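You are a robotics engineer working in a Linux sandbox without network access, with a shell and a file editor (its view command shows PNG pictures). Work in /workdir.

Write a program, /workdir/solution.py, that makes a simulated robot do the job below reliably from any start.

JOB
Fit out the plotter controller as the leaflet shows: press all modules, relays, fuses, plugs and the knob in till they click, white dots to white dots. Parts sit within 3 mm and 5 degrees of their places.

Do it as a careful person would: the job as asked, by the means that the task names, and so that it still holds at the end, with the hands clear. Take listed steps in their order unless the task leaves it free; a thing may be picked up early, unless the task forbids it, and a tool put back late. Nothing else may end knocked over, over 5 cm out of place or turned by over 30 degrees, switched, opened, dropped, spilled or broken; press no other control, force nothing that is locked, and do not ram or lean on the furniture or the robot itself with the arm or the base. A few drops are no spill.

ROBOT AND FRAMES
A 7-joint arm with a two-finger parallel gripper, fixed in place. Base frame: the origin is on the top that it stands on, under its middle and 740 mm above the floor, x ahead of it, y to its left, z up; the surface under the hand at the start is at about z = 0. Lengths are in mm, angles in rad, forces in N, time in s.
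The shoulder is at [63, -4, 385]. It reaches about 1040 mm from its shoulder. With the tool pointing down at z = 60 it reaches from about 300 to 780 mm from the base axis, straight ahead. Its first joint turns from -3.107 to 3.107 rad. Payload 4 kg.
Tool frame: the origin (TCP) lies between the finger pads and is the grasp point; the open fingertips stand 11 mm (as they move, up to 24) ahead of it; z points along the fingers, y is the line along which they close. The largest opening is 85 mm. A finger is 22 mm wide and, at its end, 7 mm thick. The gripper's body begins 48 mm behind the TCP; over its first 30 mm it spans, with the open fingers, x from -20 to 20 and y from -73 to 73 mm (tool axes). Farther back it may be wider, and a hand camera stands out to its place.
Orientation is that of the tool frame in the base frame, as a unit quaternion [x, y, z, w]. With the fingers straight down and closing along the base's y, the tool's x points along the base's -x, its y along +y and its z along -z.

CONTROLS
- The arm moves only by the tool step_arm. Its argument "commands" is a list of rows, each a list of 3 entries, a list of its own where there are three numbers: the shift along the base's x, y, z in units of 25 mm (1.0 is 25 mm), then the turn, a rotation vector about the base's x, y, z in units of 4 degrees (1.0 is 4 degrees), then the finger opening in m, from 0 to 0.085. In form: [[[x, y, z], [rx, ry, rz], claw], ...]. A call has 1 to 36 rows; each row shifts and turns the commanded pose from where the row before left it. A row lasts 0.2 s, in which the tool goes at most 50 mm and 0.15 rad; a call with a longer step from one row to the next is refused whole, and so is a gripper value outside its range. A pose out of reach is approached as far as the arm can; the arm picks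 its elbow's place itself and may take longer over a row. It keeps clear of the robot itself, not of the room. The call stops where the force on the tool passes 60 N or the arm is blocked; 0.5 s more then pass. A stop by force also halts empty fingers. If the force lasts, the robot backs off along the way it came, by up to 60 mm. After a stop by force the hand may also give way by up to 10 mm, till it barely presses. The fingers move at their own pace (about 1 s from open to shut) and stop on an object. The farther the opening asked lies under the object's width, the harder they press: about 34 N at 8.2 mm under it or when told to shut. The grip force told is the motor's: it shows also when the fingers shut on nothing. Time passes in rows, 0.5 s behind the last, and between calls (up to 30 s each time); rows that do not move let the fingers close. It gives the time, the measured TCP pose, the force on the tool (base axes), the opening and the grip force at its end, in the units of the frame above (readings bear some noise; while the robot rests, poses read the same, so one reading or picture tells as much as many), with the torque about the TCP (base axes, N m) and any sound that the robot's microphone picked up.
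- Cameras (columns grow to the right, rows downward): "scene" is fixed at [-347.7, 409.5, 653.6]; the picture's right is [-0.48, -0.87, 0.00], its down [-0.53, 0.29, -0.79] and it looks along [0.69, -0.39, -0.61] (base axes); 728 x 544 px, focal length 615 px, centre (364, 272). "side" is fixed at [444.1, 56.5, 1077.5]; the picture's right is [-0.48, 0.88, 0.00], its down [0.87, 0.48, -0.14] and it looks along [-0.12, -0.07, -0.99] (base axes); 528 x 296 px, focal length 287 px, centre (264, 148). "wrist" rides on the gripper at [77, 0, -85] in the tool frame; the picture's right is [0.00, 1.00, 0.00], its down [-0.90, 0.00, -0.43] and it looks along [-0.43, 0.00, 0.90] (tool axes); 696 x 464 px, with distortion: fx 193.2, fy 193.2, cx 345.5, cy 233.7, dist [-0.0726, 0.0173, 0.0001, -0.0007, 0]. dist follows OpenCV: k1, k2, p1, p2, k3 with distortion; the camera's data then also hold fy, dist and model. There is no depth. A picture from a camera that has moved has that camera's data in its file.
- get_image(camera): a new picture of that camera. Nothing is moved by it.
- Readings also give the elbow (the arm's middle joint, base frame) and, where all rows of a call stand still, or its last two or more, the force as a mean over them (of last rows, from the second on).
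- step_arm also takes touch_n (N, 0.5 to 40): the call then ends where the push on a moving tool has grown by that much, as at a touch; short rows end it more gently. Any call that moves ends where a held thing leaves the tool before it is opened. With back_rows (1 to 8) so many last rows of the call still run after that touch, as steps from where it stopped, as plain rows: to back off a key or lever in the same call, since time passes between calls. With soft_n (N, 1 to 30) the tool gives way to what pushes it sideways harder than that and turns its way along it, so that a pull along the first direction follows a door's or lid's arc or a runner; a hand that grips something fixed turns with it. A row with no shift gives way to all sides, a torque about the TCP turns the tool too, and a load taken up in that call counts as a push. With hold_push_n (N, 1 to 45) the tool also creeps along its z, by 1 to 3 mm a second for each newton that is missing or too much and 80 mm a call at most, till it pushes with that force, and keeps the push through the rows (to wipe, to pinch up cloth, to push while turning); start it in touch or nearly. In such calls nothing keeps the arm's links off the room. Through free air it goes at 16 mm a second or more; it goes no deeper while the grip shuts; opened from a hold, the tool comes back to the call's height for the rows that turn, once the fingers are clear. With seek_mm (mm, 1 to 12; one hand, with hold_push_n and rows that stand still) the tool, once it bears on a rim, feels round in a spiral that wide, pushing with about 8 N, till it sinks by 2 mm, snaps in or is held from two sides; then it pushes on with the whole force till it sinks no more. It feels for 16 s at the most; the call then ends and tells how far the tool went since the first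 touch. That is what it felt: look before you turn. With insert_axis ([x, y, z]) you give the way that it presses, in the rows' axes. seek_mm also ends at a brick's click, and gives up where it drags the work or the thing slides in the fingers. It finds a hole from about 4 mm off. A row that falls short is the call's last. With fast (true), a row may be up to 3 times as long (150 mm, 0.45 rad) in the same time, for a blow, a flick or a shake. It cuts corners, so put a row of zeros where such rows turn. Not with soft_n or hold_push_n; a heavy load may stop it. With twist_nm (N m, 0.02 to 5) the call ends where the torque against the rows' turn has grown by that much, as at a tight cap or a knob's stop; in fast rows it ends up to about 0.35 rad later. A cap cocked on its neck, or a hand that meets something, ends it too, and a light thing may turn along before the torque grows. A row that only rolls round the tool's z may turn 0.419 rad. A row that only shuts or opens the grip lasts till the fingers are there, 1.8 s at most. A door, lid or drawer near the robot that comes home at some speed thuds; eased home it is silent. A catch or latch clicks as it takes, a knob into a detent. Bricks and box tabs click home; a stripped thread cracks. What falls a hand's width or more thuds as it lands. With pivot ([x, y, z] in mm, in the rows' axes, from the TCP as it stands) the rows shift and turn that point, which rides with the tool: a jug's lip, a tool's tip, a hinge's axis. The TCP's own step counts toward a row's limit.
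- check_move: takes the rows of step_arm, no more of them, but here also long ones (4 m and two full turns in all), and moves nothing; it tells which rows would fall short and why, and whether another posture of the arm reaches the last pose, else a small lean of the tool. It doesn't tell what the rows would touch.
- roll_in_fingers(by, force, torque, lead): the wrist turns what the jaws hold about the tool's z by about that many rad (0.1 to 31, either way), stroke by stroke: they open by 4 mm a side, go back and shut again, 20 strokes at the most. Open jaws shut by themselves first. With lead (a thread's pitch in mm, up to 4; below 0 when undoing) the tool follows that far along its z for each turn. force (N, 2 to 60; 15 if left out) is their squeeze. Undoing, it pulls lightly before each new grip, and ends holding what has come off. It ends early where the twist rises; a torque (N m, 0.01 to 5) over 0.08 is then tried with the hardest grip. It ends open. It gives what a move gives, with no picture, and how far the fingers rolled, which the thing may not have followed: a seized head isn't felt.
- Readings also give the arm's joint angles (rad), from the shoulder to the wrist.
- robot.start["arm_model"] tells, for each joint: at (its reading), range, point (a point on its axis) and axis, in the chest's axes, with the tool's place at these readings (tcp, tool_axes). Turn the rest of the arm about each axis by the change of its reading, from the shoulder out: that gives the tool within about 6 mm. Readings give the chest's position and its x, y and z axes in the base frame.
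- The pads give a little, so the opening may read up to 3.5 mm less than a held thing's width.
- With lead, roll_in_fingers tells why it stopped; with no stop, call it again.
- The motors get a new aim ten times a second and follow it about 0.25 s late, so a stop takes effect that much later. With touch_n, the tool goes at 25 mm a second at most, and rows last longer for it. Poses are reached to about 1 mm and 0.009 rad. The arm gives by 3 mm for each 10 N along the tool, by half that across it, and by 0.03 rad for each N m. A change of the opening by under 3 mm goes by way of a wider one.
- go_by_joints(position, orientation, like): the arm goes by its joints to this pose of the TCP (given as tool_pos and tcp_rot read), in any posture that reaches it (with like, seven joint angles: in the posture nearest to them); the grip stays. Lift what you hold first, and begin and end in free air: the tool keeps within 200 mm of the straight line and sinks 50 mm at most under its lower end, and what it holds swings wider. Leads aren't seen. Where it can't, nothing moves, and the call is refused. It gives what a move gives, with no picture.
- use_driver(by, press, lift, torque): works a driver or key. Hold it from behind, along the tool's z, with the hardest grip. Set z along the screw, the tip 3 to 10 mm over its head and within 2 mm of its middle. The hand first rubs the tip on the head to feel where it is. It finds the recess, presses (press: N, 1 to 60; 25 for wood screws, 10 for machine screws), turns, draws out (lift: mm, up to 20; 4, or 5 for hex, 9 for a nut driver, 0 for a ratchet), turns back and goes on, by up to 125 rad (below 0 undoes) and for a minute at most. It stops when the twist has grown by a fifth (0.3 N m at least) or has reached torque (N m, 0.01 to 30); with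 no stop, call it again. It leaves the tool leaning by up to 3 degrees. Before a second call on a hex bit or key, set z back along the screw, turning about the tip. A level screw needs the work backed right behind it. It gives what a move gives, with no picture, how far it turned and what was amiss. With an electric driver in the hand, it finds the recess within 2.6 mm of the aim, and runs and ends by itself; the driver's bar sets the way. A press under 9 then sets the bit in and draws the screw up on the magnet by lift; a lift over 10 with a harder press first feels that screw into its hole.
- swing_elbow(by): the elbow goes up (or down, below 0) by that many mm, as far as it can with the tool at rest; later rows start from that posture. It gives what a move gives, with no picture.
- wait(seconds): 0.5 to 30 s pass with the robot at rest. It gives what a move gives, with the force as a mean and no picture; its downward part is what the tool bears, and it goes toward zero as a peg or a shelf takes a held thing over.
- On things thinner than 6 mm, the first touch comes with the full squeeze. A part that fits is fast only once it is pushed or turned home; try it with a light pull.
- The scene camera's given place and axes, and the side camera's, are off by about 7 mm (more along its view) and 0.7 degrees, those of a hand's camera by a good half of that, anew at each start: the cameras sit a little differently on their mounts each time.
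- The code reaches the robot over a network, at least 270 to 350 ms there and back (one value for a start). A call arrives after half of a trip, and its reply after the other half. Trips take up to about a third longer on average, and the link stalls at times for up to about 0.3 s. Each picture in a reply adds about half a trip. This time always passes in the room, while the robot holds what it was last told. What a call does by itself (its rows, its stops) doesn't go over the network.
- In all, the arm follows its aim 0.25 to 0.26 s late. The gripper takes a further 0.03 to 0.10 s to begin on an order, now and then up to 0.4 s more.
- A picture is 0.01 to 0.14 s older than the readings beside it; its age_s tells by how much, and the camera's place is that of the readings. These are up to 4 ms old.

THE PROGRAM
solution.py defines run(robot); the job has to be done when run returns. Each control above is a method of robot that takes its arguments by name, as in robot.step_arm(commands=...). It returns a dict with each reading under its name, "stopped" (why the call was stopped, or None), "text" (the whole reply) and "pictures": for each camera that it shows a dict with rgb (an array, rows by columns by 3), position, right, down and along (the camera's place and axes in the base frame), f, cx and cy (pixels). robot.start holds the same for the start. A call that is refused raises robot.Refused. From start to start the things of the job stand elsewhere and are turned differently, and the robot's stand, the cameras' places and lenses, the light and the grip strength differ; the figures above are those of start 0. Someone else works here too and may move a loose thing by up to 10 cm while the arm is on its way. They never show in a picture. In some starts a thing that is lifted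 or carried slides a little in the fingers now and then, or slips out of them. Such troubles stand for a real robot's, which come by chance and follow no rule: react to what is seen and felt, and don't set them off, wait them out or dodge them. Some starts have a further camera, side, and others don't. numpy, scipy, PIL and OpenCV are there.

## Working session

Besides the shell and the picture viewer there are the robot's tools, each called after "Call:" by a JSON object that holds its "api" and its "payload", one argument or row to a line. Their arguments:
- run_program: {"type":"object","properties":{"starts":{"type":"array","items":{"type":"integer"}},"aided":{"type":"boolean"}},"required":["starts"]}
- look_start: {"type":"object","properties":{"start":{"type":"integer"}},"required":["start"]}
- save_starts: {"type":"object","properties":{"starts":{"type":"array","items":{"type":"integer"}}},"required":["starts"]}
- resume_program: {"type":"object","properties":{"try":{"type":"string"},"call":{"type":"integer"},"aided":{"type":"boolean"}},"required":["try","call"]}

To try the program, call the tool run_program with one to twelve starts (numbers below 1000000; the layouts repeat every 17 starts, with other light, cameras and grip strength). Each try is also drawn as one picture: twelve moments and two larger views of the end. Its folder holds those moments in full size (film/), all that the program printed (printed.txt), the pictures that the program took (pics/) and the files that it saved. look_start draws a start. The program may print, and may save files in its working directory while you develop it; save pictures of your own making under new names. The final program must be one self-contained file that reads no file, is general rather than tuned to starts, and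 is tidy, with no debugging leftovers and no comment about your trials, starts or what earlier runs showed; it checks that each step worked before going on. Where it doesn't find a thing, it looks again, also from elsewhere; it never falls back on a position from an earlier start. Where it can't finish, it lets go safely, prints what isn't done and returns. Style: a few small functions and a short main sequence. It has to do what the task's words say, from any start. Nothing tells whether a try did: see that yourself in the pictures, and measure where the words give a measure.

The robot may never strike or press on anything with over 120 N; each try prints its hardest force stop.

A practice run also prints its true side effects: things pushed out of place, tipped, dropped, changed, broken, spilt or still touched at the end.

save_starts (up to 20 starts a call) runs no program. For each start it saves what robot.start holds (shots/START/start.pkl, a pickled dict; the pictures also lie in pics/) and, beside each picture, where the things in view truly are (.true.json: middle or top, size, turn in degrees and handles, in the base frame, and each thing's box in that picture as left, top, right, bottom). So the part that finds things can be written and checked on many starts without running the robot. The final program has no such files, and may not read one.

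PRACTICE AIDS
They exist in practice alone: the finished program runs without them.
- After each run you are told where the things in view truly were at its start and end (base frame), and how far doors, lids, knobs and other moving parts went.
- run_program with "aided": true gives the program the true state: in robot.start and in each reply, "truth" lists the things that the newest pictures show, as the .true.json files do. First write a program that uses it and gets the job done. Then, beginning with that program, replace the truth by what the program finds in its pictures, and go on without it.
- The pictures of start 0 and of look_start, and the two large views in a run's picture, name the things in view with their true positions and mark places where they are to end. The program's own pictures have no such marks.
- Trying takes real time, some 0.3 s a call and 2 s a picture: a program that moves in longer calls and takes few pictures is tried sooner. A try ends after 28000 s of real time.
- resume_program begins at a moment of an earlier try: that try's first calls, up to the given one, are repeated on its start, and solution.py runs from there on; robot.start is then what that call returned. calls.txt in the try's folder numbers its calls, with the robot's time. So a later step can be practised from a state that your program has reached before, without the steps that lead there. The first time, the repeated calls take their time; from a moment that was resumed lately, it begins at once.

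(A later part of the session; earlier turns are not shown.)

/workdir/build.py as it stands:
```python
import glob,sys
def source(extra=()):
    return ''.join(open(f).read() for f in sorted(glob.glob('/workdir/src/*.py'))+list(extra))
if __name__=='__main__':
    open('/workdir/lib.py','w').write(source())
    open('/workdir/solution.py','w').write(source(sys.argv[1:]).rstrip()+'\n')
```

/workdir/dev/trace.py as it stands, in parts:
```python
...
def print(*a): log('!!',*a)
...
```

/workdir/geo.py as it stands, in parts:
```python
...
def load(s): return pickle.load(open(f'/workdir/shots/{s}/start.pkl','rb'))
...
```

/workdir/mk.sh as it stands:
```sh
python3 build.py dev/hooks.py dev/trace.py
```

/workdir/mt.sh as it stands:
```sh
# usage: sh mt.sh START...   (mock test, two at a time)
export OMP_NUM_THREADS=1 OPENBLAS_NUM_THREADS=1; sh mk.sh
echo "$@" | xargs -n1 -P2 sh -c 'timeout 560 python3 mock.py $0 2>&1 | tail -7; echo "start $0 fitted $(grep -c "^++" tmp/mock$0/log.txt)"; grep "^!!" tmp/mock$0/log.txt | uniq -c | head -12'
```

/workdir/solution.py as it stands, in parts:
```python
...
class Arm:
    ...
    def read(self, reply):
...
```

```bash
cd /workdir; sh mt.sh 4 11; python3 build.py; cp solution.py tmp/final_029.py; python3 -m pyflakes solution.py 2>&1 | head; python3 -c "import ast;ast.parse(open('solution.py').read())"; wc -l solution.py; grep -n "open(\|pickle\|truth\|imwrite\|#DEV\|DEBUG" solution.py; diff tmp/final_026.py solution.py
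```

```text
  File "/workdir/solution.py", line 1653, in fit_all
    self.advance(bench.next_part(kind), margin)
    ~~~~~~~~~~~~^^^^^^^^^^^^^^^^^^^^^^^^^^^^^^^
  File "/workdir/solution.py", line 1725, in g
    if before: before(*a,**k)
               ~~~~~~^^^^^^^^
TypeError: <lambda>() takes 2 positional arguments but 3 were given
start 4 fitted 0
  File "/workdir/solution.py", line 1653, in fit_all
    self.advance(bench.next_part(kind), margin)
    ~~~~~~~~~~~~^^^^^^^^^^^^^^^^^^^^^^^^^^^^^^^
  File "/workdir/solution.py", line 1725, in g
    if before: before(*a,**k)
               ~~~~~~^^^^^^^^
TypeError: <lambda>() takes 2 positional arguments but 3 were given
start 11 fitted 0
python3.13: No module named pyflakes
1688 solution.py
266c266,267
<         Model([box('black', 9.15, 2.45, (0, 9.2)), box(colour, 13.6, 6.5, (0, 0.02))]), [place], 3.2, (0, 180), ((90, 0),))
---
>         Model([box('black', 9.15, 2.45, (0, 9.2)), box(colour, 13.6, 6.5, (0, 0.02))]), [place], 3.2,
>         spins=(0, 180), rests=((90, 0), (0, 90), (180, 0)))
1040c1041,1042
<             boxes += model.boxes(pose, 0 if model is BOARD else margin * (1 - np.abs(pose[2, :3])))
---
>             leeway = min(margin, 1) if any(part.pose is pose for part in self.fitted) else margin
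>             boxes += model.boxes(pose, 0 if model is BOARD else leeway * (1 - np.abs(pose[2, :3])))
1102c1104
<         first = self.look()
---
>         early = [self.look()]
1106c1108,1109
<         workplace = find_workplace([scene, first, self.look()])
---
>         early.append(self.look())
>         workplace = find_workplace([scene] + early)
1110c1113
<         self.board = find_board(views, workplace)
---
>         self.board = find_board(early + views, workplace)
1160c1163,1164
<         return any(part.kind.model.hull(part.pose).distances(spot)[0] < (9 if colour in (part.kind.colour, 'black') else -2)
---
>         alike = [part for part in self.loose if colour in (part.kind.colour, 'black')]
>         return any(part.kind.model.hull(part.pose).distances(spot)[0] < (9 if part in alike else -2)
1171a1176,1182
>     def recognise_loose(self, kind, views, spot, floor):
>         """Recognises a part without mistaking a fitted one of its colour for it."""
>         for view, part in itertools.product(views, self.fitted):
>             if part.kind.colour == kind.colour:
>                 view.mask(part.kind.model, part.pose)
>         return recognise(kind, views, spot, floor)
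> 
1182c1193
<         part, floor = max(((recognise(kind, views, spot, floor), floor) for kind in kinds for floor in floors),
---
>         part, floor = max(((self.recognise_loose(kind, views, spot, floor), floor) for kind in kinds for floor in floors),
1187c1198
<                 part = recognise(part.kind, views, part.middle, floor)
---
>                 part = self.recognise_loose(part.kind, views, part.middle, floor)
1357a1369,1384
> def choose_pinch(arm, part, obstacles, board):
>     """A Grasp across the part's corners, if there is one, for where there is no room at its faces. The part turns in it."""
>     frames = make_pose(board[:3, :3], part.middle) @ turn(Z, range(0, 360, 15))
>     spans = apply(inverse(frames) @ part.pose, np.concatenate([grid(*solid) for solid in part.kind.model.spans]))[..., 1]
>     widths, best, least = np.ptp(spans, axis=1), None, np.inf
>     rises = np.array([-0.55, 0, 0.3]) * (part.middle[2] - part.kind.model.lowest(part.pose))
>     side, rise, pitch = grid(range(-7, 8), rises, range(-30, 31, 15)).T
>     for frame, start, width in zip(frames, spans.min(1), widths):
>         tips = frame @ shift(np.c_[side, 0 * side + start + width / 2, rise]) @ turn(Y, pitch) @ POINTING_DOWN
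>         tools, hand = tips @ shift(-tip_reach(widths.min()) * Z), hand_model(widths.min(), width - widths.min() + SWEEP)
>         costs = access(arm, tools, hand.boxes(), obstacles)[0] + (np.abs(side) + rise + width) / 15
>         if costs.min() < least:
>             best, least = Grasp(inverse(part.pose) @ tools[costs.argmin()], width), costs.min()
>     return best
> 
> 
1383c1410,1411
<         # A fuse cannot stand. Lying on top of a fitted driver, it can be taken from the side with the whole of the pads.
---
>         # A fuse cannot stand on its blades. Flat on top of a fitted driver, it can be taken with the whole of the pads.
>         sides = sides[:1]
1455a1484
>         self.pinch_levels = itertools.cycle((PCB + 5, np.inf, 0))  # Pinching takes turns with sliding, which suits low parts.
1583c1612,1614
<         for goals in [*lay_bys(bench, arm.held.kind, bench.obstacles()), [self.taken_from]]:
---
>         as_taken = [resting(arm.held.kind.model, spin, spot) for spot in free_spots(bench, bench.obstacles())
>                     for spin in turn(Z, range(0, 360, 30)) @ self.taken_from]
>         for goals in [as_taken, *lay_bys(bench, arm.held.kind, bench.obstacles()), [self.taken_from]]:
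1596c1627
<     def advance(self, part):
---
>     def advance(self, part, margin):
1598c1629
<         bench, obstacles = self.bench, self.bench.obstacles(part, 1 + self.setbacks % 3)
---
>         bench, obstacles = self.bench, self.bench.obstacles(part, margin)
1606a1638,1641
>         pinch = part.middle[2] > next(self.pinch_levels)
>         if pinch and (grasp := choose_pinch(self.arm, part, bench.obstacles(part, 0.3), bench.board)):
>             self.pick_up(part, grasp)
>             return self.put_aside()
1611c1646
<         bench = self.bench
---
>         bench, margin = self.bench, 1
1618c1653,1654
<                 self.advance(bench.next_part(kind))
---
>                 self.advance(bench.next_part(kind), margin)
>                 margin = 1
1621a1658
>                 margin = 1 + self.setbacks % 3  # Another margin leads to another grasp.
```

```bash
cd /workdir; cat mk.sh; grep -rn "'advance'" --include=*.py . | grep -v "^./runs\|^./tmp" | head; grep -n "eq=False" src/*.py
```

```text
python3 build.py dev/hooks.py dev/trace.py
./dev/trace.py:27:_wrap(Fitter,'advance',lambda s,p:(_state(s.bench),log('==',_desc(p))))
src/b_things.py:37:@dataclass(eq=False)
src/f_parts.py:9:@dataclass(eq=False)
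```

```bash
cd /workdir; sed -i "s/_wrap(Fitter,'advance',lambda s,p:/_wrap(Fitter,'advance',lambda s,p,m:/" dev/trace.py; sh mt.sh 4 11; python3 build.py; cmp solution.py tmp/final_029.py && echo same
```

```text
MOCK: out of reach [-5.9   7.04 -0.62  0.67  0.56 -0.  ]
MOCK: out of reach [-10.09  -8.08   0.56  -0.74   0.92   0.  ]
MOCK: out of reach [-9.18 -7.35  0.73 -0.67  0.84  0.  ]
MOCK: out of reach [-9.18 -7.35  0.73 -0.67  0.84  0.  ]
MOCK: out of reach [-8.76 -7.02 -0.3  -0.64  0.8   0.  ]
MOCK: out of reach [-8.76 -7.02 -0.3  -0.64  0.8   0.  ]
11 robot time 1123 cpu 170 
start 11 fitted 16
      1 !! 16 parts clicked home.
4 robot time 1198 cpu 186 
start 4 fitted 16
      1 !! 16 parts clicked home.
same
```

Call:
{"api": "run_program", "payload": {
  "starts": [2054,2056,2057,2058,2059,2060,2061,2062,2063,2064,2065,2066]
}}

```text
start 2054: the program ran to its end; ended at 2138 s after 806 calls; force stops 0; side effects: none; picture: runs/029_start2054/film.png
truly, at the start (base frame, mm): controller main board middle [285.0, 400.0, 21.0], turned -90.0 degrees; purple driver module middle [161.0, 506.0, 11.0], turned -83.0 degrees; purple driver module middle [180.0, 639.0, 20.0], turned 163.0 degrees; purple driver module middle [40.0, 506.0, 11.0], turned 94.0 degrees; purple driver module middle [40.0, 670.0, 11.0], turned 160.0 degrees; green motor plug middle [407.0, 290.0, 11.0], turned -117.0 degrees; green motor plug middle [138.0, 287.0, 11.0], turned -51.0 degrees; green motor plug middle [231.0, 74.0, 20.0], turned -27.0 degrees; green motor plug middle [391.0, 248.0, 11.0], turned -137.0 degrees; orange power plug middle [353.0, 66.0, 20.0], turned 26.0 degrees; red blade fuse middle [532.0, 114.0, 3.0], turned 16.0 degrees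; yellow blade fuse middle [416.0, 95.0, 3.0], turned -30.0 degrees; blue relay middle [50.0, 373.0, 11.0], turned 146.0 degrees; blue relay middle [139.0, 152.0, 20.0], turned 140.0 degrees; red processor module middle [284.0, 765.0, 18.0], turned 20.0 degrees; grey display module middle [112.0, 400.0, 8.0], turned 43.0 degrees
truly, at the end (base frame, mm): controller main board middle [285.0, 400.0, 21.0], turned -90.0 degrees; purple driver module middle [295.0, 396.0, 33.0], turned -90.0 degrees; purple driver module middle [295.0, 438.0, 33.0], turned -90.0 degrees; purple driver module middle [295.0, 354.0, 33.0], turned -90.0 degrees; purple driver module middle [295.0, 480.0, 33.0], turned -90.0 degrees; green motor plug middle [339.0, 397.0, 34.0], turned -90.0 degrees; green motor plug middle [339.0, 355.0, 34.0], turned -90.0 degrees; green motor plug middle [339.0, 481.0, 34.0], turned -90.0 degrees; green motor plug middle [339.0, 439.0, 34.0], turned -90.0 degrees; orange power plug middle [339.0, 315.0, 34.0], turned -90.0 degrees; red blade fuse middle [307.0, 315.0, 32.0], turned -90.0 degrees; yellow blade fuse middle [275.0, 314.0, 32.0], turned -90.0 degrees; blue relay middle [241.0, 312.0, 33.0], turned -90.0 degrees; blue relay middle [241.0, 344.0, 33.0], turned -90.0 degrees; red processor module middle [243.0, 477.0, 31.0], turned -90.0 degrees; grey display module middle [243.0, 418.0, 31.0], turned -90.0 degrees
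the processor did not click
16 parts clicked home.

start 2056: the program ran to its end; ended at 1817 s after 726 calls; force stops 0; side effects: none; picture: runs/029_start2056/film.png
truly, at the start (base frame, mm): controller main board middle [520.0, 46.0, 21.0], turned -135.0 degrees; purple driver module middle [699.0, 194.0, 20.0], turned 62.0 degrees; purple driver module middle [705.0, 341.0, 20.0], turned 142.0 degrees; purple driver module middle [633.0, 146.0, 20.0], turned -87.0 degrees; purple driver module middle [778.0, 304.0, 20.0], turned 19.0 degrees; green motor plug middle [389.0, 184.0, 11.0], turned -80.0 degrees; green motor plug middle [223.0, -170.0, 20.0], turned 136.0 degrees; green motor plug middle [414.0, -296.0, 11.0], turned -102.0 degrees; green motor plug middle [451.0, -173.0, 11.0], turned 98.0 degrees; orange power plug middle [346.0, -144.0, 20.0], turned 6.0 degrees; red blade fuse middle [468.0, -99.0, 7.0], turned 139.0 degrees; yellow blade fuse middle [491.0, -306.0, 3.0], turned -109.0 degrees; blue relay middle [414.0, 105.0, 11.0], turned 12.0 degrees; blue relay middle [372.0, 4.0, 10.0], turned 158.0 degrees; red processor module middle [675.0, 278.0, 18.0], turned -19.0 degrees; grey display module middle [492.0, 223.0, 8.0], turned 2.0 degrees
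truly, at the end (base frame, mm): controller main board middle [520.0, 46.0, 21.0], turned -135.0 degrees; purple driver module middle [554.0, 66.0, 33.0], turned -135.0 degrees; purple driver module middle [584.0, 95.0, 33.0], turned -135.0 degrees; purple driver module middle [524.0, 36.0, 33.0], turned -135.0 degrees; purple driver module middle [494.0, 6.0, 33.0], turned -135.0 degrees; green motor plug middle [585.0, 35.0, 34.0], turned -135.0 degrees; green motor plug middle [555.0, 5.0, 34.0], turned -135.0 degrees; green motor plug middle [526.0, -25.0, 34.0], turned -135.0 degrees; green motor plug middle [615.0, 64.0, 34.0], turned -135.0 degrees; orange power plug middle [497.0, -53.0, 34.0], turned -135.0 degrees; red blade fuse middle [475.0, -30.0, 32.0], turned -135.0 degrees; yellow blade fuse middle [452.0, -8.0, 32.0], turned -135.0 degrees; blue relay middle [426.0, 15.0, 33.0], turned -135.0 degrees; blue relay middle [449.0, 37.0, 33.0], turned -135.0 degrees; red processor module middle [544.0, 130.0, 31.0], turned -135.0 degrees; grey display module middle [503.0, 88.0, 31.0], turned -135.0 degrees
the relay slipped out of the fingers
16 parts clicked home.

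start 2057: the program ran to its end; ended at 1967 s after 764 calls; force stops 0; side effects: none; picture: runs/029_start2057/film.png
truly, at the start (base frame, mm): controller main board middle [378.0, 95.0, 21.0], turned -45.0 degrees; purple driver module middle [285.0, 339.0, 11.0], turned -96.0 degrees; purple driver module middle [327.0, 254.0, 20.0], turned 57.0 degrees; purple driver module middle [309.0, -55.0, 11.0], turned -1.0 degrees; purple driver module middle [403.0, 233.0, 11.0], turned 6.0 degrees; green motor plug middle [254.0, -12.0, 11.0], turned -122.0 degrees; green motor plug middle [470.0, -83.0, 20.0], turned 125.0 degrees; green motor plug middle [444.0, -25.0, 6.0], turned -118.0 degrees; green motor plug middle [426.0, -147.0, 20.0], turned -123.0 degrees; orange power plug middle [423.0, -203.0, 8.0], turned -145.0 degrees; red blade fuse middle [562.0, -2.0, 13.0], turned 57.0 degrees; yellow blade fuse middle [585.0, -83.0, 12.0], turned 17.0 degrees; blue relay middle [689.0, 39.0, 11.0], turned 132.0 degrees; blue relay middle [684.0, -179.0, 11.0], turned 168.0 degrees; red processor module middle [207.0, 154.0, 18.0], turned 77.0 degrees; grey display module middle [54.0, 307.0, 13.0], turned 3.0 degrees
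truly, at the end (base frame, mm): controller main board middle [378.0, 95.0, 21.0], turned -45.0 degrees; purple driver module middle [329.0, 159.0, 33.0], turned -45.0 degrees; purple driver module middle [388.0, 100.0, 33.0], turned -45.0 degrees; purple driver module middle [359.0, 129.0, 33.0], turned -45.0 degrees; purple driver module middle [418.0, 70.0, 33.0], turned -45.0 degrees; green motor plug middle [449.0, 101.0, 34.0], turned -45.0 degrees; green motor plug middle [390.0, 160.0, 34.0], turned -45.0 degrees; green motor plug middle [360.0, 190.0, 34.0], turned -45.0 degrees; green motor plug middle [420.0, 131.0, 34.0], turned -45.0 degrees; orange power plug middle [477.0, 73.0, 34.0], turned -45.0 degrees; red blade fuse middle [455.0, 50.0, 32.0], turned -45.0 degrees; yellow blade fuse middle [432.0, 27.0, 32.0], turned -45.0 degrees; blue relay middle [387.0, 25.0, 33.0], turned -45.0 degrees; blue relay middle [410.0, 2.0, 33.0], turned -45.0 degrees; red processor module middle [295.0, 120.0, 31.0], turned -45.0 degrees; grey display module middle [336.0, 79.0, 31.0], turned -45.0 degrees
the fingers missed the red fuse
the display slipped out of the fingers
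16 parts clicked home.

start 2058: the program ran to its end; ended at 2084 s after 837 calls; force stops 0; side effects: none; picture: runs/029_start2058/film.png
truly, at the start (base frame, mm): controller main board middle [350.0, -335.0, 21.0], turned 180.0 degrees; purple driver module middle [586.0, -218.0, 20.0], turned 180.0 degrees; purple driver module middle [247.0, -458.0, 11.0], turned -79.0 degrees; purple driver module middle [617.0, -388.0, 20.0], turned -140.0 degrees; purple driver module middle [573.0, -161.0, 11.0], turned 31.0 degrees; green motor plug middle [-106.0, -328.0, 11.0], turned 117.0 degrees; green motor plug middle [80.0, -406.0, 20.0], turned -37.0 degrees; green motor plug middle [202.0, -351.0, 6.0], turned 73.0 degrees; green motor plug middle [77.0, -586.0, 11.0], turned 119.0 degrees; orange power plug middle [508.0, -293.0, 20.0], turned 105.0 degrees; red blade fuse middle [350.0, -169.0, 3.0], turned -44.0 degrees; yellow blade fuse middle [293.0, -231.0, 3.0], turned 34.0 degrees; blue relay middle [-5.0, -270.0, 20.0], turned 113.0 degrees; blue relay middle [245.0, -191.0, 11.0], turned 32.0 degrees; red processor module middle [662.0, -430.0, 18.0], turned -150.0 degrees; grey display module middle [611.0, -262.0, 17.0], turned 12.0 degrees
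truly, at the end (base frame, mm): controller main board middle [350.0, -335.0, 21.0], turned -180.0 degrees; purple driver module middle [430.0, -345.0, 33.0], turned -180.0 degrees; purple driver module middle [346.0, -345.0, 33.0], turned -180.0 degrees; purple driver module middle [388.0, -345.0, 33.0], turned -180.0 degrees; purple driver module middle [304.0, -345.0, 33.0], turned -180.0 degrees; green motor plug middle [430.0, -389.0, 34.0], turned 180.0 degrees; green motor plug middle [346.0, -389.0, 34.0], turned -180.0 degrees; green motor plug middle [304.0, -389.0, 34.0], turned -180.0 degrees; green motor plug middle [388.0, -389.0, 34.0], turned 180.0 degrees; orange power plug middle [264.0, -389.0, 34.0], turned 180.0 degrees; yellow blade fuse middle [264.0, -325.0, 32.0], turned -180.0 degrees; blue relay middle [294.0, -291.0, 33.0], turned -180.0 degrees; blue relay middle [262.0, -291.0, 33.0], turned 180.0 degrees; red processor module middle [427.0, -293.0, 31.0], turned -180.0 degrees; grey display module middle [368.0, -293.0, 31.0], turned -180.0 degrees; black menu knob middle [325.0, -291.0, 40.0], turned 159.0 degrees
the motor plug slipped out of the fingers
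the power plug is no longer where it was
16 parts clicked home.

start 2059: the program ran to its end; ended at 1558 s after 616 calls; force stops 0; side effects: none; picture: runs/029_start2059/film.png
truly, at the start (base frame, mm): controller main board middle [335.0, 400.0, 21.0], turned -90.0 degrees; purple driver module middle [414.0, 676.0, 20.0], turned 31.0 degrees; purple driver module middle [158.0, 479.0, 11.0], turned 178.0 degrees; purple driver module middle [222.0, 549.0, 20.0], turned -74.0 degrees; purple driver module middle [171.0, 688.0, 11.0], turned -138.0 degrees; green motor plug middle [147.0, 398.0, 11.0], turned -104.0 degrees; green motor plug middle [216.0, 407.0, 11.0], turned -32.0 degrees; green motor plug middle [498.0, 27.0, 11.0], turned 166.0 degrees; green motor plug middle [330.0, 195.0, 20.0], turned -153.0 degrees; orange power plug middle [268.0, 116.0, 20.0], turned -133.0 degrees; red blade fuse middle [381.0, 264.0, 6.0], turned -153.0 degrees; yellow blade fuse middle [355.0, 76.0, 12.0], turned 178.0 degrees; blue relay middle [159.0, 240.0, 8.0], turned -87.0 degrees; blue relay middle [362.0, 12.0, 11.0], turned -124.0 degrees; red processor module middle [246.0, 716.0, 18.0], turned 116.0 degrees; grey display module middle [181.0, 552.0, 12.0], turned -98.0 degrees
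truly, at the end (base frame, mm): controller main board middle [335.0, 400.0, 21.0], turned -90.0 degrees; purple driver module middle [345.0, 354.0, 33.0], turned -90.0 degrees; purple driver module middle [345.0, 438.0, 33.0], turned -90.0 degrees; purple driver module middle [345.0, 480.0, 33.0], turned -90.0 degrees; purple driver module middle [345.0, 396.0, 33.0], turned -90.0 degrees; green motor plug middle [389.0, 480.0, 34.0], turned -90.0 degrees; green motor plug middle [389.0, 354.0, 34.0], turned -90.0 degrees; green motor plug middle [389.0, 438.0, 34.0], turned -90.0 degrees; green motor plug middle [389.0, 396.0, 34.0], turned -90.0 degrees; orange power plug middle [389.0, 314.0, 34.0], turned -90.0 degrees; red blade fuse middle [357.0, 315.0, 33.0], turned -90.0 degrees; yellow blade fuse middle [325.0, 315.0, 32.0], turned -90.0 degrees; blue relay middle [291.0, 344.0, 33.0], turned -90.0 degrees; blue relay middle [291.0, 312.0, 33.0], turned -90.0 degrees; red processor module middle [293.0, 477.0, 31.0], turned -90.0 degrees; grey display module middle [293.0, 418.0, 31.0], turned -90.0 degrees
16 parts clicked home.

start 2060: the program ran to its end; ended at 1798 s after 721 calls; force stops 0; side effects: none; picture: runs/029_start2060/film.png
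truly, at the start (base frame, mm): controller main board middle [450.0, -285.0, 21.0], turned 180.0 degrees; purple driver module middle [822.0, -287.0, 20.0], turned -94.0 degrees; purple driver module middle [703.0, -219.0, 20.0], turned 93.0 degrees; purple driver module middle [773.0, -159.0, 20.0], turned -33.0 degrees; purple driver module middle [327.0, -403.0, 11.0], turned -75.0 degrees; green motor plug middle [203.0, -145.0, 20.0], turned -156.0 degrees; green motor plug middle [93.0, -238.0, 20.0], turned 169.0 degrees; green motor plug middle [338.0, -132.0, 6.0], turned -118.0 degrees; green motor plug middle [222.0, -286.0, 20.0], turned 157.0 degrees; orange power plug middle [361.0, -90.0, 11.0], turned 28.0 degrees; red blade fuse middle [114.0, -170.0, 12.0], turned 163.0 degrees; yellow blade fuse middle [318.0, -27.0, 3.0], turned -155.0 degrees; blue relay middle [106.0, -360.0, 17.0], turned 90.0 degrees; blue relay middle [300.0, -204.0, 20.0], turned 28.0 degrees; red processor module middle [455.0, -165.0, 9.0], turned -28.0 degrees; grey display module middle [626.0, -205.0, 17.0], turned -123.0 degrees
truly, at the end (base frame, mm): controller main board middle [450.0, -285.0, 21.0], turned -180.0 degrees; purple driver module middle [488.0, -295.0, 33.0], turned 180.0 degrees; purple driver module middle [530.0, -295.0, 33.0], turned -180.0 degrees; purple driver module middle [404.0, -295.0, 33.0], turned -180.0 degrees; purple driver module middle [446.0, -295.0, 33.0], turned -180.0 degrees; green motor plug middle [404.0, -339.0, 34.0], turned 180.0 degrees; green motor plug middle [488.0, -339.0, 34.0], turned -180.0 degrees; green motor plug middle [530.0, -339.0, 34.0], turned 180.0 degrees; green motor plug middle [446.0, -339.0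, 34.0], turned 180.0 degrees; orange power plug middle [364.0, -339.0, 34.0], turned -180.0 degrees; red blade fuse middle [364.0, -307.0, 32.0], turned -180.0 degrees; blue relay middle [394.0, -241.0, 33.0], turned 180.0 degrees; blue relay middle [362.0, -241.0, 33.0], turned 180.0 degrees; red processor module middle [527.0, -243.0, 31.0], turned 180.0 degrees; grey display module middle [468.0, -243.0, 31.0], turned -180.0 degrees; black menu knob middle [425.0, -241.0, 40.0], turned 79.0 degrees
the driver slipped out of the fingers
the relay slipped out of the fingers
16 parts clicked home.

start 2061: the program ran to its end; ended at 1784 s after 738 calls; force stops 0; side effects: none; picture: runs/029_start2061/film.png
truly, at the start (base frame, mm): controller main board middle [439.0, -115.0, 21.0], turned 99.0 degrees; purple driver module middle [829.0, -445.0, 11.0], turned -151.0 degrees; purple driver module middle [672.0, -96.0, 11.0], turned -126.0 degrees; purple driver module middle [381.0, -322.0, 11.0], turned -91.0 degrees; purple driver module middle [700.0, -204.0, 20.0], turned 97.0 degrees; green motor plug middle [246.0, -244.0, 20.0], turned 69.0 degrees; green motor plug middle [50.0, -272.0, 6.0], turned 118.0 degrees; green motor plug middle [81.0, -408.0, 6.0], turned 17.0 degrees; green motor plug middle [35.0, -207.0, 6.0], turned -93.0 degrees; orange power plug middle [581.0, -255.0, 11.0], turned 56.0 degrees; red blade fuse middle [129.0, -397.0, 3.0], turned 93.0 degrees; yellow blade fuse middle [345.0, -373.0, 3.0], turned 117.0 degrees; blue relay middle [440.0, -371.0, 11.0], turned 13.0 degrees; blue relay middle [207.0, -485.0, 11.0], turned 137.0 degrees; red processor module middle [649.0, -165.0, 18.0],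 turned 75.0 degrees; grey display module middle [795.0, -183.0, 17.0], turned 24.0 degrees
truly, at the end (base frame, mm): controller main board middle [439.0, -115.0, 21.0], turned 99.0 degrees; purple driver module middle [441.0, -196.0, 33.0], turned 99.0 degrees; purple driver module middle [429.0, -113.0, 33.0], turned 99.0 degrees; purple driver module middle [422.0, -71.0, 33.0], turned 99.0 degrees; purple driver module middle [435.0, -154.0, 33.0], turned 98.0 degrees; green motor plug middle [385.0, -119.0, 34.0], turned 99.0 degrees; green motor plug middle [391.0, -161.0, 34.0], turned 99.0 degrees; green motor plug middle [398.0, -202.0, 34.0], turned 99.0 degrees; green motor plug middle [379.0, -77.0, 34.0], turned 98.0 degrees; orange power plug middle [373.0, -38.0, 34.0], turned 99.0 degrees; red blade fuse middle [404.0, -33.0, 32.0], turned 99.0 degrees; yellow blade fuse middle [436.0, -28.0, 32.0], turned -81.0 degrees; blue relay middle [474.0, -53.0, 33.0], turned 99.0 degrees; blue relay middle [469.0, -22.0, 33.0], turned 98.0 degrees; red processor module middle [492.0, -185.0, 31.0], turned 99.0 degrees; grey display module middle [483.0, -127.0, 31.0], turned 99.0 degrees
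16 parts clicked home.

start 2062: the program ran to its end; ended at 1578 s after 615 calls; force stops 0; side effects: none; picture: runs/029_start2062/film.png
truly, at the start (base frame, mm): controller main board middle [391.0, -94.0, 21.0], turned -136.0 degrees; purple driver module middle [324.0, 140.0, 11.0], turned 151.0 degrees; purple driver module middle [613.0, -35.0, 11.0], turned -69.0 degrees; purple driver module middle [480.0, 206.0, 20.0], turned -114.0 degrees; purple driver module middle [397.0, 134.0, 20.0], turned 170.0 degrees; green motor plug middle [212.0, -274.0, 20.0], turned -173.0 degrees; green motor plug middle [54.0, -296.0, 20.0], turned 64.0 degrees; green motor plug middle [267.0, -150.0, 6.0], turned 129.0 degrees; green motor plug middle [234.0, -476.0, 11.0], turned 140.0 degrees; orange power plug middle [220.0, -400.0, 11.0], turned 61.0 degrees; red blade fuse middle [192.0, -306.0, 12.0], turned -118.0 degrees; yellow blade fuse middle [187.0, -93.0, 3.0], turned 41.0 degrees; blue relay middle [78.0, -365.0, 10.0], turned -176.0 degrees; blue relay middle [261.0, -68.0, 11.0], turned -159.0 degrees; red processor module middle [692.0, -73.0, 9.0], turned 68.0 degrees; grey display module middle [658.0, 143.0, 17.0], turned 35.0 degrees
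truly, at the end (base frame, mm): controller main board middle [391.0, -94.0, 21.0], turned -136.0 degrees; purple driver module middle [395.0, -104.0, 33.0], turned -136.0 degrees; purple driver module middle [365.0, -133.0, 33.0], turned -136.0 degrees; purple driver module middle [425.0, -74.0, 33.0], turned -136.0 degrees; purple driver module middle [455.0, -45.0, 33.0], turned -136.0 degrees; green motor plug middle [426.0, -135.0, 34.0], turned -136.0 degrees; green motor plug middle [456.0, -106.0, 34.0], turned -135.0 degrees; green motor plug middle [486.0, -76.0, 34.0], turned -135.0 degrees; green motor plug middle [396.0, -164.0, 34.0], turned -136.0 degrees; orange power plug middle [367.0, -193.0, 34.0], turned -136.0 degrees; red blade fuse middle [345.0, -170.0, 32.0], turned -136.0 degrees; yellow blade fuse middle [322.0, -147.0, 32.0], turned -136.0 degrees; blue relay middle [320.0, -101.0, 33.0], turned -136.0 degrees; blue relay middle [297.0, -124.0, 33.0], turned -136.0 degrees; red processor module middle [416.0, -10.0, 31.0], turned -136.0 degrees; grey display module middle [374.0, -51.0, 31.0], turned -136.0 degrees
16 parts clicked home.

start 2063: the program ran to its end; ended at 1289 s after 517 calls; force stops 0; side effects: none; picture: runs/029_start2063/film.png
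truly, at the start (base frame, mm): controller main board middle [350.0, -335.0, 21.0], turned 180.0 degrees; purple driver module middle [612.0, -235.0, 20.0], turned 71.0 degrees; purple driver module middle [710.0, -231.0, 20.0], turned 75.0 degrees; purple driver module middle [542.0, -207.0, 20.0], turned -97.0 degrees; purple driver module middle [589.0, -144.0, 11.0], turned 83.0 degrees; green motor plug middle [-70.0, -296.0, 11.0], turned -120.0 degrees; green motor plug middle [144.0, -219.0, 20.0], turned -133.0 degrees; green motor plug middle [81.0, -264.0, 20.0], turned 113.0 degrees; green motor plug middle [220.0, -279.0, 6.0], turned -92.0 degrees; orange power plug middle [348.0, -152.0, 11.0], turned 174.0 degrees; red blade fuse middle [235.0, -226.0, 3.0], turned -163.0 degrees; yellow blade fuse middle [-5.0, -422.0, 12.0], turned -148.0 degrees; blue relay middle [415.0, -108.0, 11.0], turned -118.0 degrees; blue relay middle [81.0, -498.0, 11.0], turned -117.0 degrees; red processor module middle [586.0, -339.0, 18.0], turned 55.0 degrees; grey display module middle [511.0, -307.0, 17.0], turned -10.0 degrees
truly, at the end (base frame, mm): controller main board middle [350.0, -335.0, 21.0], turned -180.0 degrees; purple driver module middle [388.0, -345.0, 33.0], turned -180.0 degrees; purple driver module middle [346.0, -345.0, 33.0], turned 180.0 degrees; purple driver module middle [304.0, -345.0, 33.0], turned -180.0 degrees; purple driver module middle [430.0, -345.0, 33.0], turned 180.0 degrees; green motor plug middle [304.0, -389.0, 34.0], turned -180.0 degrees; green motor plug middle [346.0, -389.0, 34.0], turned 180.0 degrees; green motor plug middle [430.0, -389.0, 34.0], turned 180.0 degrees; green motor plug middle [388.0, -389.0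, 34.0], turned 180.0 degrees; orange power plug middle [264.0, -389.0, 34.0], turned -180.0 degrees; red blade fuse middle [264.0, -357.0, 32.0], turned -180.0 degrees; yellow blade fuse middle [264.0, -325.0, 32.0], turned -180.0 degrees; blue relay middle [294.0, -291.0, 33.0], turned -180.0 degrees; blue relay middle [262.0, -291.0, 33.0], turned -180.0 degrees; red processor module middle [427.0, -293.0, 31.0], turned -180.0 degrees; grey display module middle [368.0, -293.0, 31.0], turned 180.0 degrees
16 parts clicked home.

start 2064: the program ran to its end; ended at 1336 s after 527 calls; force stops 0; side effects: none; picture: runs/029_start2064/film.png
truly, at the start (base frame, mm): controller main board middle [370.0, 200.0, 21.0], turned -94.0 degrees; purple driver module middle [228.0, 575.0, 20.0], turned 148.0 degrees; purple driver module middle [333.0, 534.0, 20.0], turned 6.0 degrees; purple driver module middle [178.0, 303.0, 11.0], turned -42.0 degrees; purple driver module middle [155.0, 215.0, 11.0], turned 102.0 degrees; green motor plug middle [572.0, -85.0, 11.0], turned -148.0 degrees; green motor plug middle [524.0, -203.0, 11.0], turned -71.0 degrees; green motor plug middle [346.0, -139.0, 20.0], turned -25.0 degrees; green motor plug middle [261.0, -57.0, 20.0], turned 145.0 degrees; orange power plug middle [423.0, -51.0, 20.0], turned -150.0 degrees; red blade fuse middle [230.0, -129.0, 12.0], turned 73.0 degrees; yellow blade fuse middle [357.0, -230.0, 3.0], turned 26.0 degrees; blue relay middle [270.0, -251.0, 11.0], turned -150.0 degrees; blue relay middle [345.0, -91.0, 20.0], turned 157.0 degrees; red processor module middle [169.0, 359.0, 14.0], turned -167.0 degrees; grey display module middle [418.0, 509.0, 17.0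], turned -27.0 degrees
truly, at the end (base frame, mm): controller main board middle [370.0, 200.0, 21.0], turned -94.0 degrees; purple driver module middle [383.0, 237.0, 33.0], turned -94.0 degrees; purple driver module middle [380.0, 195.0, 33.0], turned -94.0 degrees; purple driver module middle [385.0, 279.0, 33.0], turned -94.0 degrees; purple driver module middle [377.0, 153.0, 33.0], turned -94.0 degrees; green motor plug middle [429.0, 277.0, 34.0], turned -94.0 degrees; green motor plug middle [421.0, 150.0, 34.0], turned -94.0 degrees; green motor plug middle [424.0, 193.0, 34.0], turned -94.0 degrees; green motor plug middle [426.0, 235.0, 34.0], turned -94.0 degrees; orange power plug middle [418.0, 111.0, 34.0], turned -94.0 degrees; red blade fuse middle [386.0, 113.0, 32.0], turned -94.0 degrees; yellow blade fuse middle [354.0, 115.0, 32.0], turned -94.0 degrees; blue relay middle [322.0, 147.0, 33.0], turned -94.0 degrees; blue relay middle [320.0, 115.0, 33.0], turned -94.0 degrees; red processor module middle [333.0, 279.0, 31.0], turned -94.0 degrees; grey display module middle [329.0, 221.0, 31.0], turned -94.0 degrees
16 parts clicked home.

start 2065: the program ran to its end; ended at 2252 s after 936 calls; force stops 0; side effects: none; picture: runs/029_start2065/film.png
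truly, at the start (base frame, mm): controller main board middle [295.0, 333.0, 21.0], turned -1.0 degrees; purple driver module middle [39.0, 319.0, 20.0], turned 166.0 degrees; purple driver module middle [13.0, 476.0, 8.0], turned 5.0 degrees; purple driver module middle [53.0, 419.0, 20.0], turned 12.0 degrees; purple driver module middle [-90.0, 273.0, 11.0], turned -162.0 degrees; green motor plug middle [456.0, 233.0, 20.0], turned -35.0 degrees; green motor plug middle [641.0, 316.0, 20.0], turned 171.0 degrees; green motor plug middle [667.0, 468.0, 11.0], turned -64.0 degrees; green motor plug middle [739.0, 284.0, 11.0], turned 110.0 degrees; orange power plug middle [573.0, 240.0, 20.0], turned -80.0 degrees; red blade fuse middle [614.0, 213.0, 12.0], turned -164.0 degrees; yellow blade fuse middle [414.0, 129.0, 3.0], turned 146.0 degrees; blue relay middle [519.0, 319.0, 20.0], turned -47.0 degrees; blue relay middle [444.0, 185.0, 11.0], turned 67.0 degrees; red processor module middle [201.0, 444.0, 9.0], turned 3.0 degrees; grey display module middle [308.0, 185.0, 8.0], turned -116.0 degrees
truly, at the end (base frame, mm): controller main board middle [295.0, 332.0, 21.0], turned -1.0 degrees; purple driver module middle [341.0, 342.0, 33.0], turned -1.0 degrees; purple driver module middle [299.0, 343.0, 33.0], turned -1.0 degrees; purple driver module middle [215.0, 343.0, 33.0], turned -1.0 degrees; purple driver module middle [257.0, 343.0, 33.0], turned -1.0 degrees; green motor plug middle [342.0, 386.0, 34.0], turned 0.0 degrees; green motor plug middle [299.0, 386.0, 34.0], turned -1.0 degrees; green motor plug middle [215.0, 387.0, 34.0], turned 0.0 degrees; green motor plug middle [257.0, 387.0, 34.0], turned 0.0 degrees; orange power plug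 middle [382.0, 386.0, 34.0], turned -1.0 degrees; red blade fuse middle [381.0, 354.0, 32.0], turned -1.0 degrees; yellow blade fuse middle [381.0, 322.0, 32.0], turned -1.0 degrees; blue relay middle [351.0, 288.0, 33.0], turned 0.0 degrees; blue relay middle [383.0, 288.0, 33.0], turned 0.0 degrees; red processor module middle [218.0, 291.0, 31.0], turned -1.0 degrees; grey display module middle [276.0, 291.0, 31.0], turned 0.0 degrees
the motor plug slipped out of the fingers
the driver slipped out of the fingers
the driver slipped out of the fingers
the driver slipped out of the fingers
16 parts clicked home.

start 2066: the program ran to its end; ended at 2100 s after 773 calls; force stops 0; side effects: none; picture: runs/029_start2066/film.png
truly, at the start (base frame, mm): controller main board middle [285.0, 400.0, 21.0], turned -90.0 degrees; purple driver module middle [142.0, 601.0, 20.0], turned -57.0 degrees; purple driver module middle [224.0, 711.0, 20.0], turned -31.0 degrees; purple driver module middle [399.0, 636.0, 8.0], turned -154.0 degrees; purple driver module middle [167.0, 651.0, 20.0], turned -159.0 degrees; green motor plug middle [146.0, 486.0, 11.0], turned 111.0 degrees; green motor plug middle [395.0, 478.0, 11.0], turned 4.0 degrees; green motor plug middle [107.0, 259.0, 11.0], turned 89.0 degrees; green motor plug middle [446.0, 5.0, 11.0], turned -125.0 degrees; orange power plug middle [339.0, 205.0, 20.0], turned -151.0 degrees; red blade fuse middle [358.0, 153.0, 12.0], turned -27.0 degrees; yellow blade fuse middle [184.0, 285.0, 3.0], turned -56.0 degrees; blue relay middle [89.0, 453.0, 11.0], turned 120.0 degrees; blue relay middle [291.0, 192.0, 20.0], turned -107.0 degrees; red processor module middle [83.0, 697.0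, 9.0], turned 9.0 degrees; grey display module middle [440.0, 723.0, 8.0], turned -100.0 degrees
truly, at the end (base frame, mm): controller main board middle [285.0, 400.0, 21.0], turned -90.0 degrees; purple driver module middle [295.0, 480.0, 33.0], turned -90.0 degrees; purple driver module middle [295.0, 438.0, 33.0], turned -90.0 degrees; purple driver module middle [295.0, 354.0, 33.0], turned -90.0 degrees; purple driver module middle [295.0, 396.0, 33.0], turned -90.0 degrees; green motor plug middle [339.0, 354.0, 34.0], turned -90.0 degrees; green motor plug middle [339.0, 396.0, 34.0], turned -90.0 degrees; green motor plug middle [339.0, 438.0, 34.0], turned -90.0 degrees; green motor plug middle [339.0, 480.0, 34.0], turned -90.0 degrees; orange power plug middle [339.0, 314.0, 34.0], turned -90.0 degrees; red blade fuse middle [307.0, 314.0, 32.0], turned -90.0 degrees; yellow blade fuse middle [275.0, 314.0, 32.0], turned -90.0 degrees; blue relay middle [241.0, 312.0, 33.0], turned -90.0 degrees; blue relay middle [241.0, 344.0, 33.0], turned -90.0 degrees; red processor module middle [243.0, 477.0, 31.0], turned -90.0 degrees; grey display module middle [243.0, 418.0, 31.0], turned -90.0 degrees
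the driver slipped out of the fingers
16 parts clicked home.
```

```bash
cd /workdir; ls runs/029_start2058 runs/029_start2058/film; ls runs/029_start2058/pics | tail -4; python3 - <<'E'
from PIL import Image
import glob
print(Image.open('runs/029_start2058/film.png').size)
for f in sorted(glob.glob('runs/029_start2058/film/*.png'))[-3:]: print(f,Image.open(f).size)
E
```

```text
runs/029_start2058:
calls.txt
film
film.png
pics
printed.txt
solution.py

runs/029_start2058/film:
00_0s.png
01_76s.png
02_136s.png
03_225s.png
04_318s.png
05_510s.png
06_705s.png
07_1025s.png
08_1203s.png
09_1482s.png
10_1730s.png
11_2084s.png
878_wrist.json
878_wrist.png
890_wrist.json
890_wrist.png
(1280, 1000)
runs/029_start2058/film/09_1482s.png (640, 400)
runs/029_start2058/film/10_1730s.png (640, 400)
runs/029_start2058/film/11_2084s.png (640, 400)
```

View /workdir/runs/029_start2058/film.png

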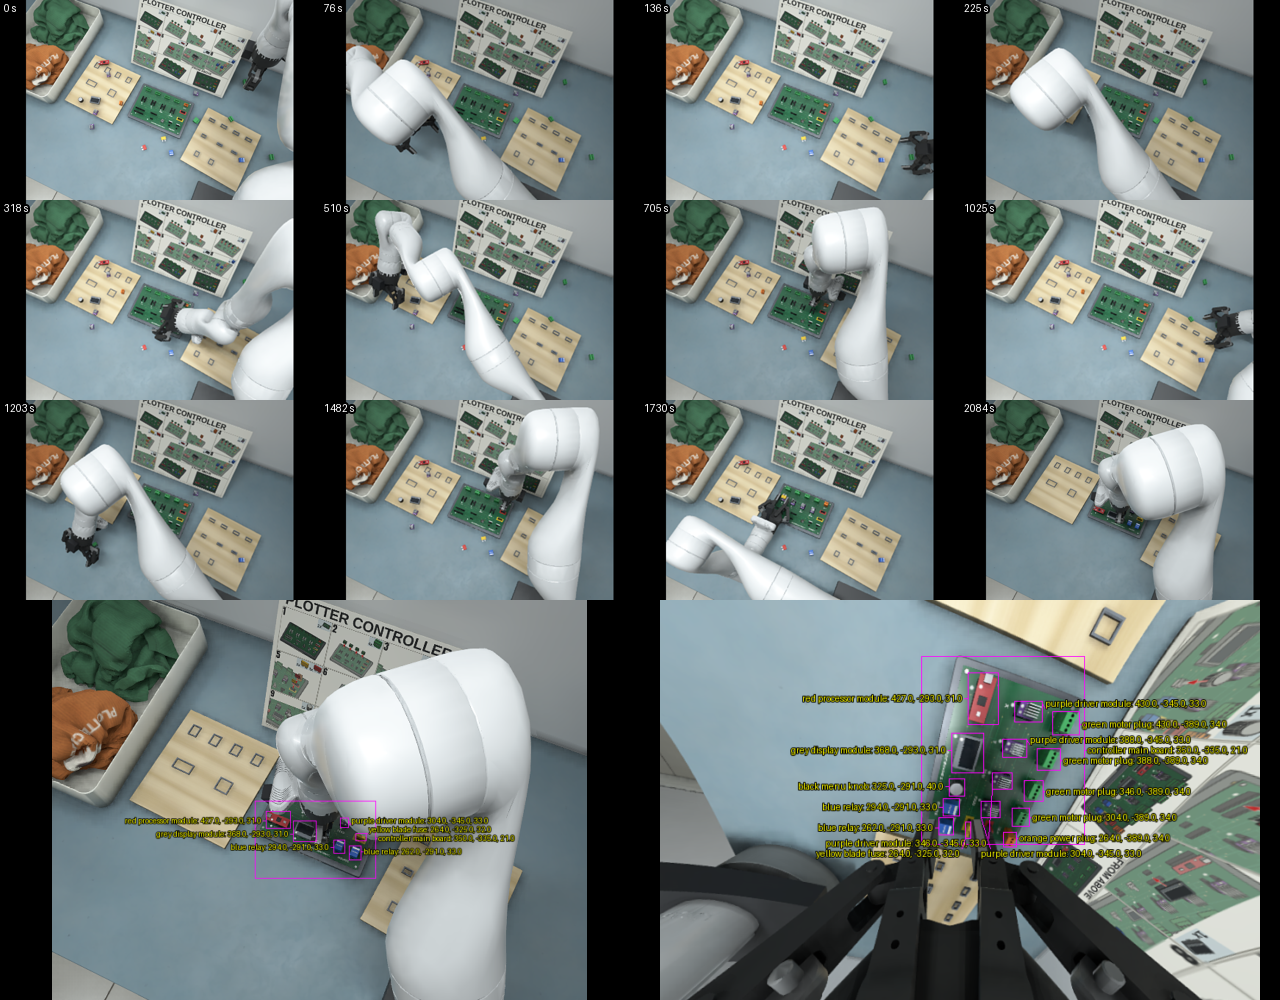

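```bash
cd /workdir; python3 - <<'E'
from PIL import Image, ImageDraw
import glob, json, numpy as np, cv2
def crop(f,p,r=60):
    j=json.load(open(f[:-4]+'.json'));d=np.array(p)-j['position'];c=np.array([d@j['right'],d@j['down'],d@j['along']])
    if c[2]<30: return None
    uv=cv2.projectPoints(c[None],np.zeros(3),np.zeros(3),np.array([[j['f'],0,j['cx']],[0,j['f'],j['cy']],[0,0,1.]]),np.array(j['dist']))[0].ravel()
    if np.linalg.norm(c)>230 or not(30<uv[0]<660 and 20<uv[1]<300): return None
    return Image.open(f).convert('RGB').crop((uv[0]-r,uv[1]-r,uv[0]+r,uv[1]+r)).resize((400,400),Image.BICUBIC)
o=Image.new('RGB',(1600,800))
for k,(s,p) in enumerate(((2058,(264,-357,32)),(2060,(364,-275,32)))):
    ims=[(f,crop(f,p)) for f in sorted(glob.glob(f'runs/029_start{s}/pics/*wrist.png'))];ims=[x for x in ims if x[1]][-4:]
    for i,(f,im) in enumerate(ims): ImageDraw.Draw(im).text((4,4),f[9:],fill='yellow');o.paste(im,(400*i,400*k))
o.save('tmp/v1.png')
o=Image.new('RGB',(1800,1600))
for k,s in enumerate([2054,*range(2056,2067)]):
    im=Image.open(f'runs/029_start{s}/film.png').convert('RGB').crop((660,600,1260,1000)).crop((140,40,460,253)).resize((600,400),Image.BICUBIC);ImageDraw.Draw(im).text((4,4),str(s),fill='red');o.paste(im,(600*(k%3),400*(k//3)))
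o.save('tmp/v2.png')
E
```

```text
(no output)
```

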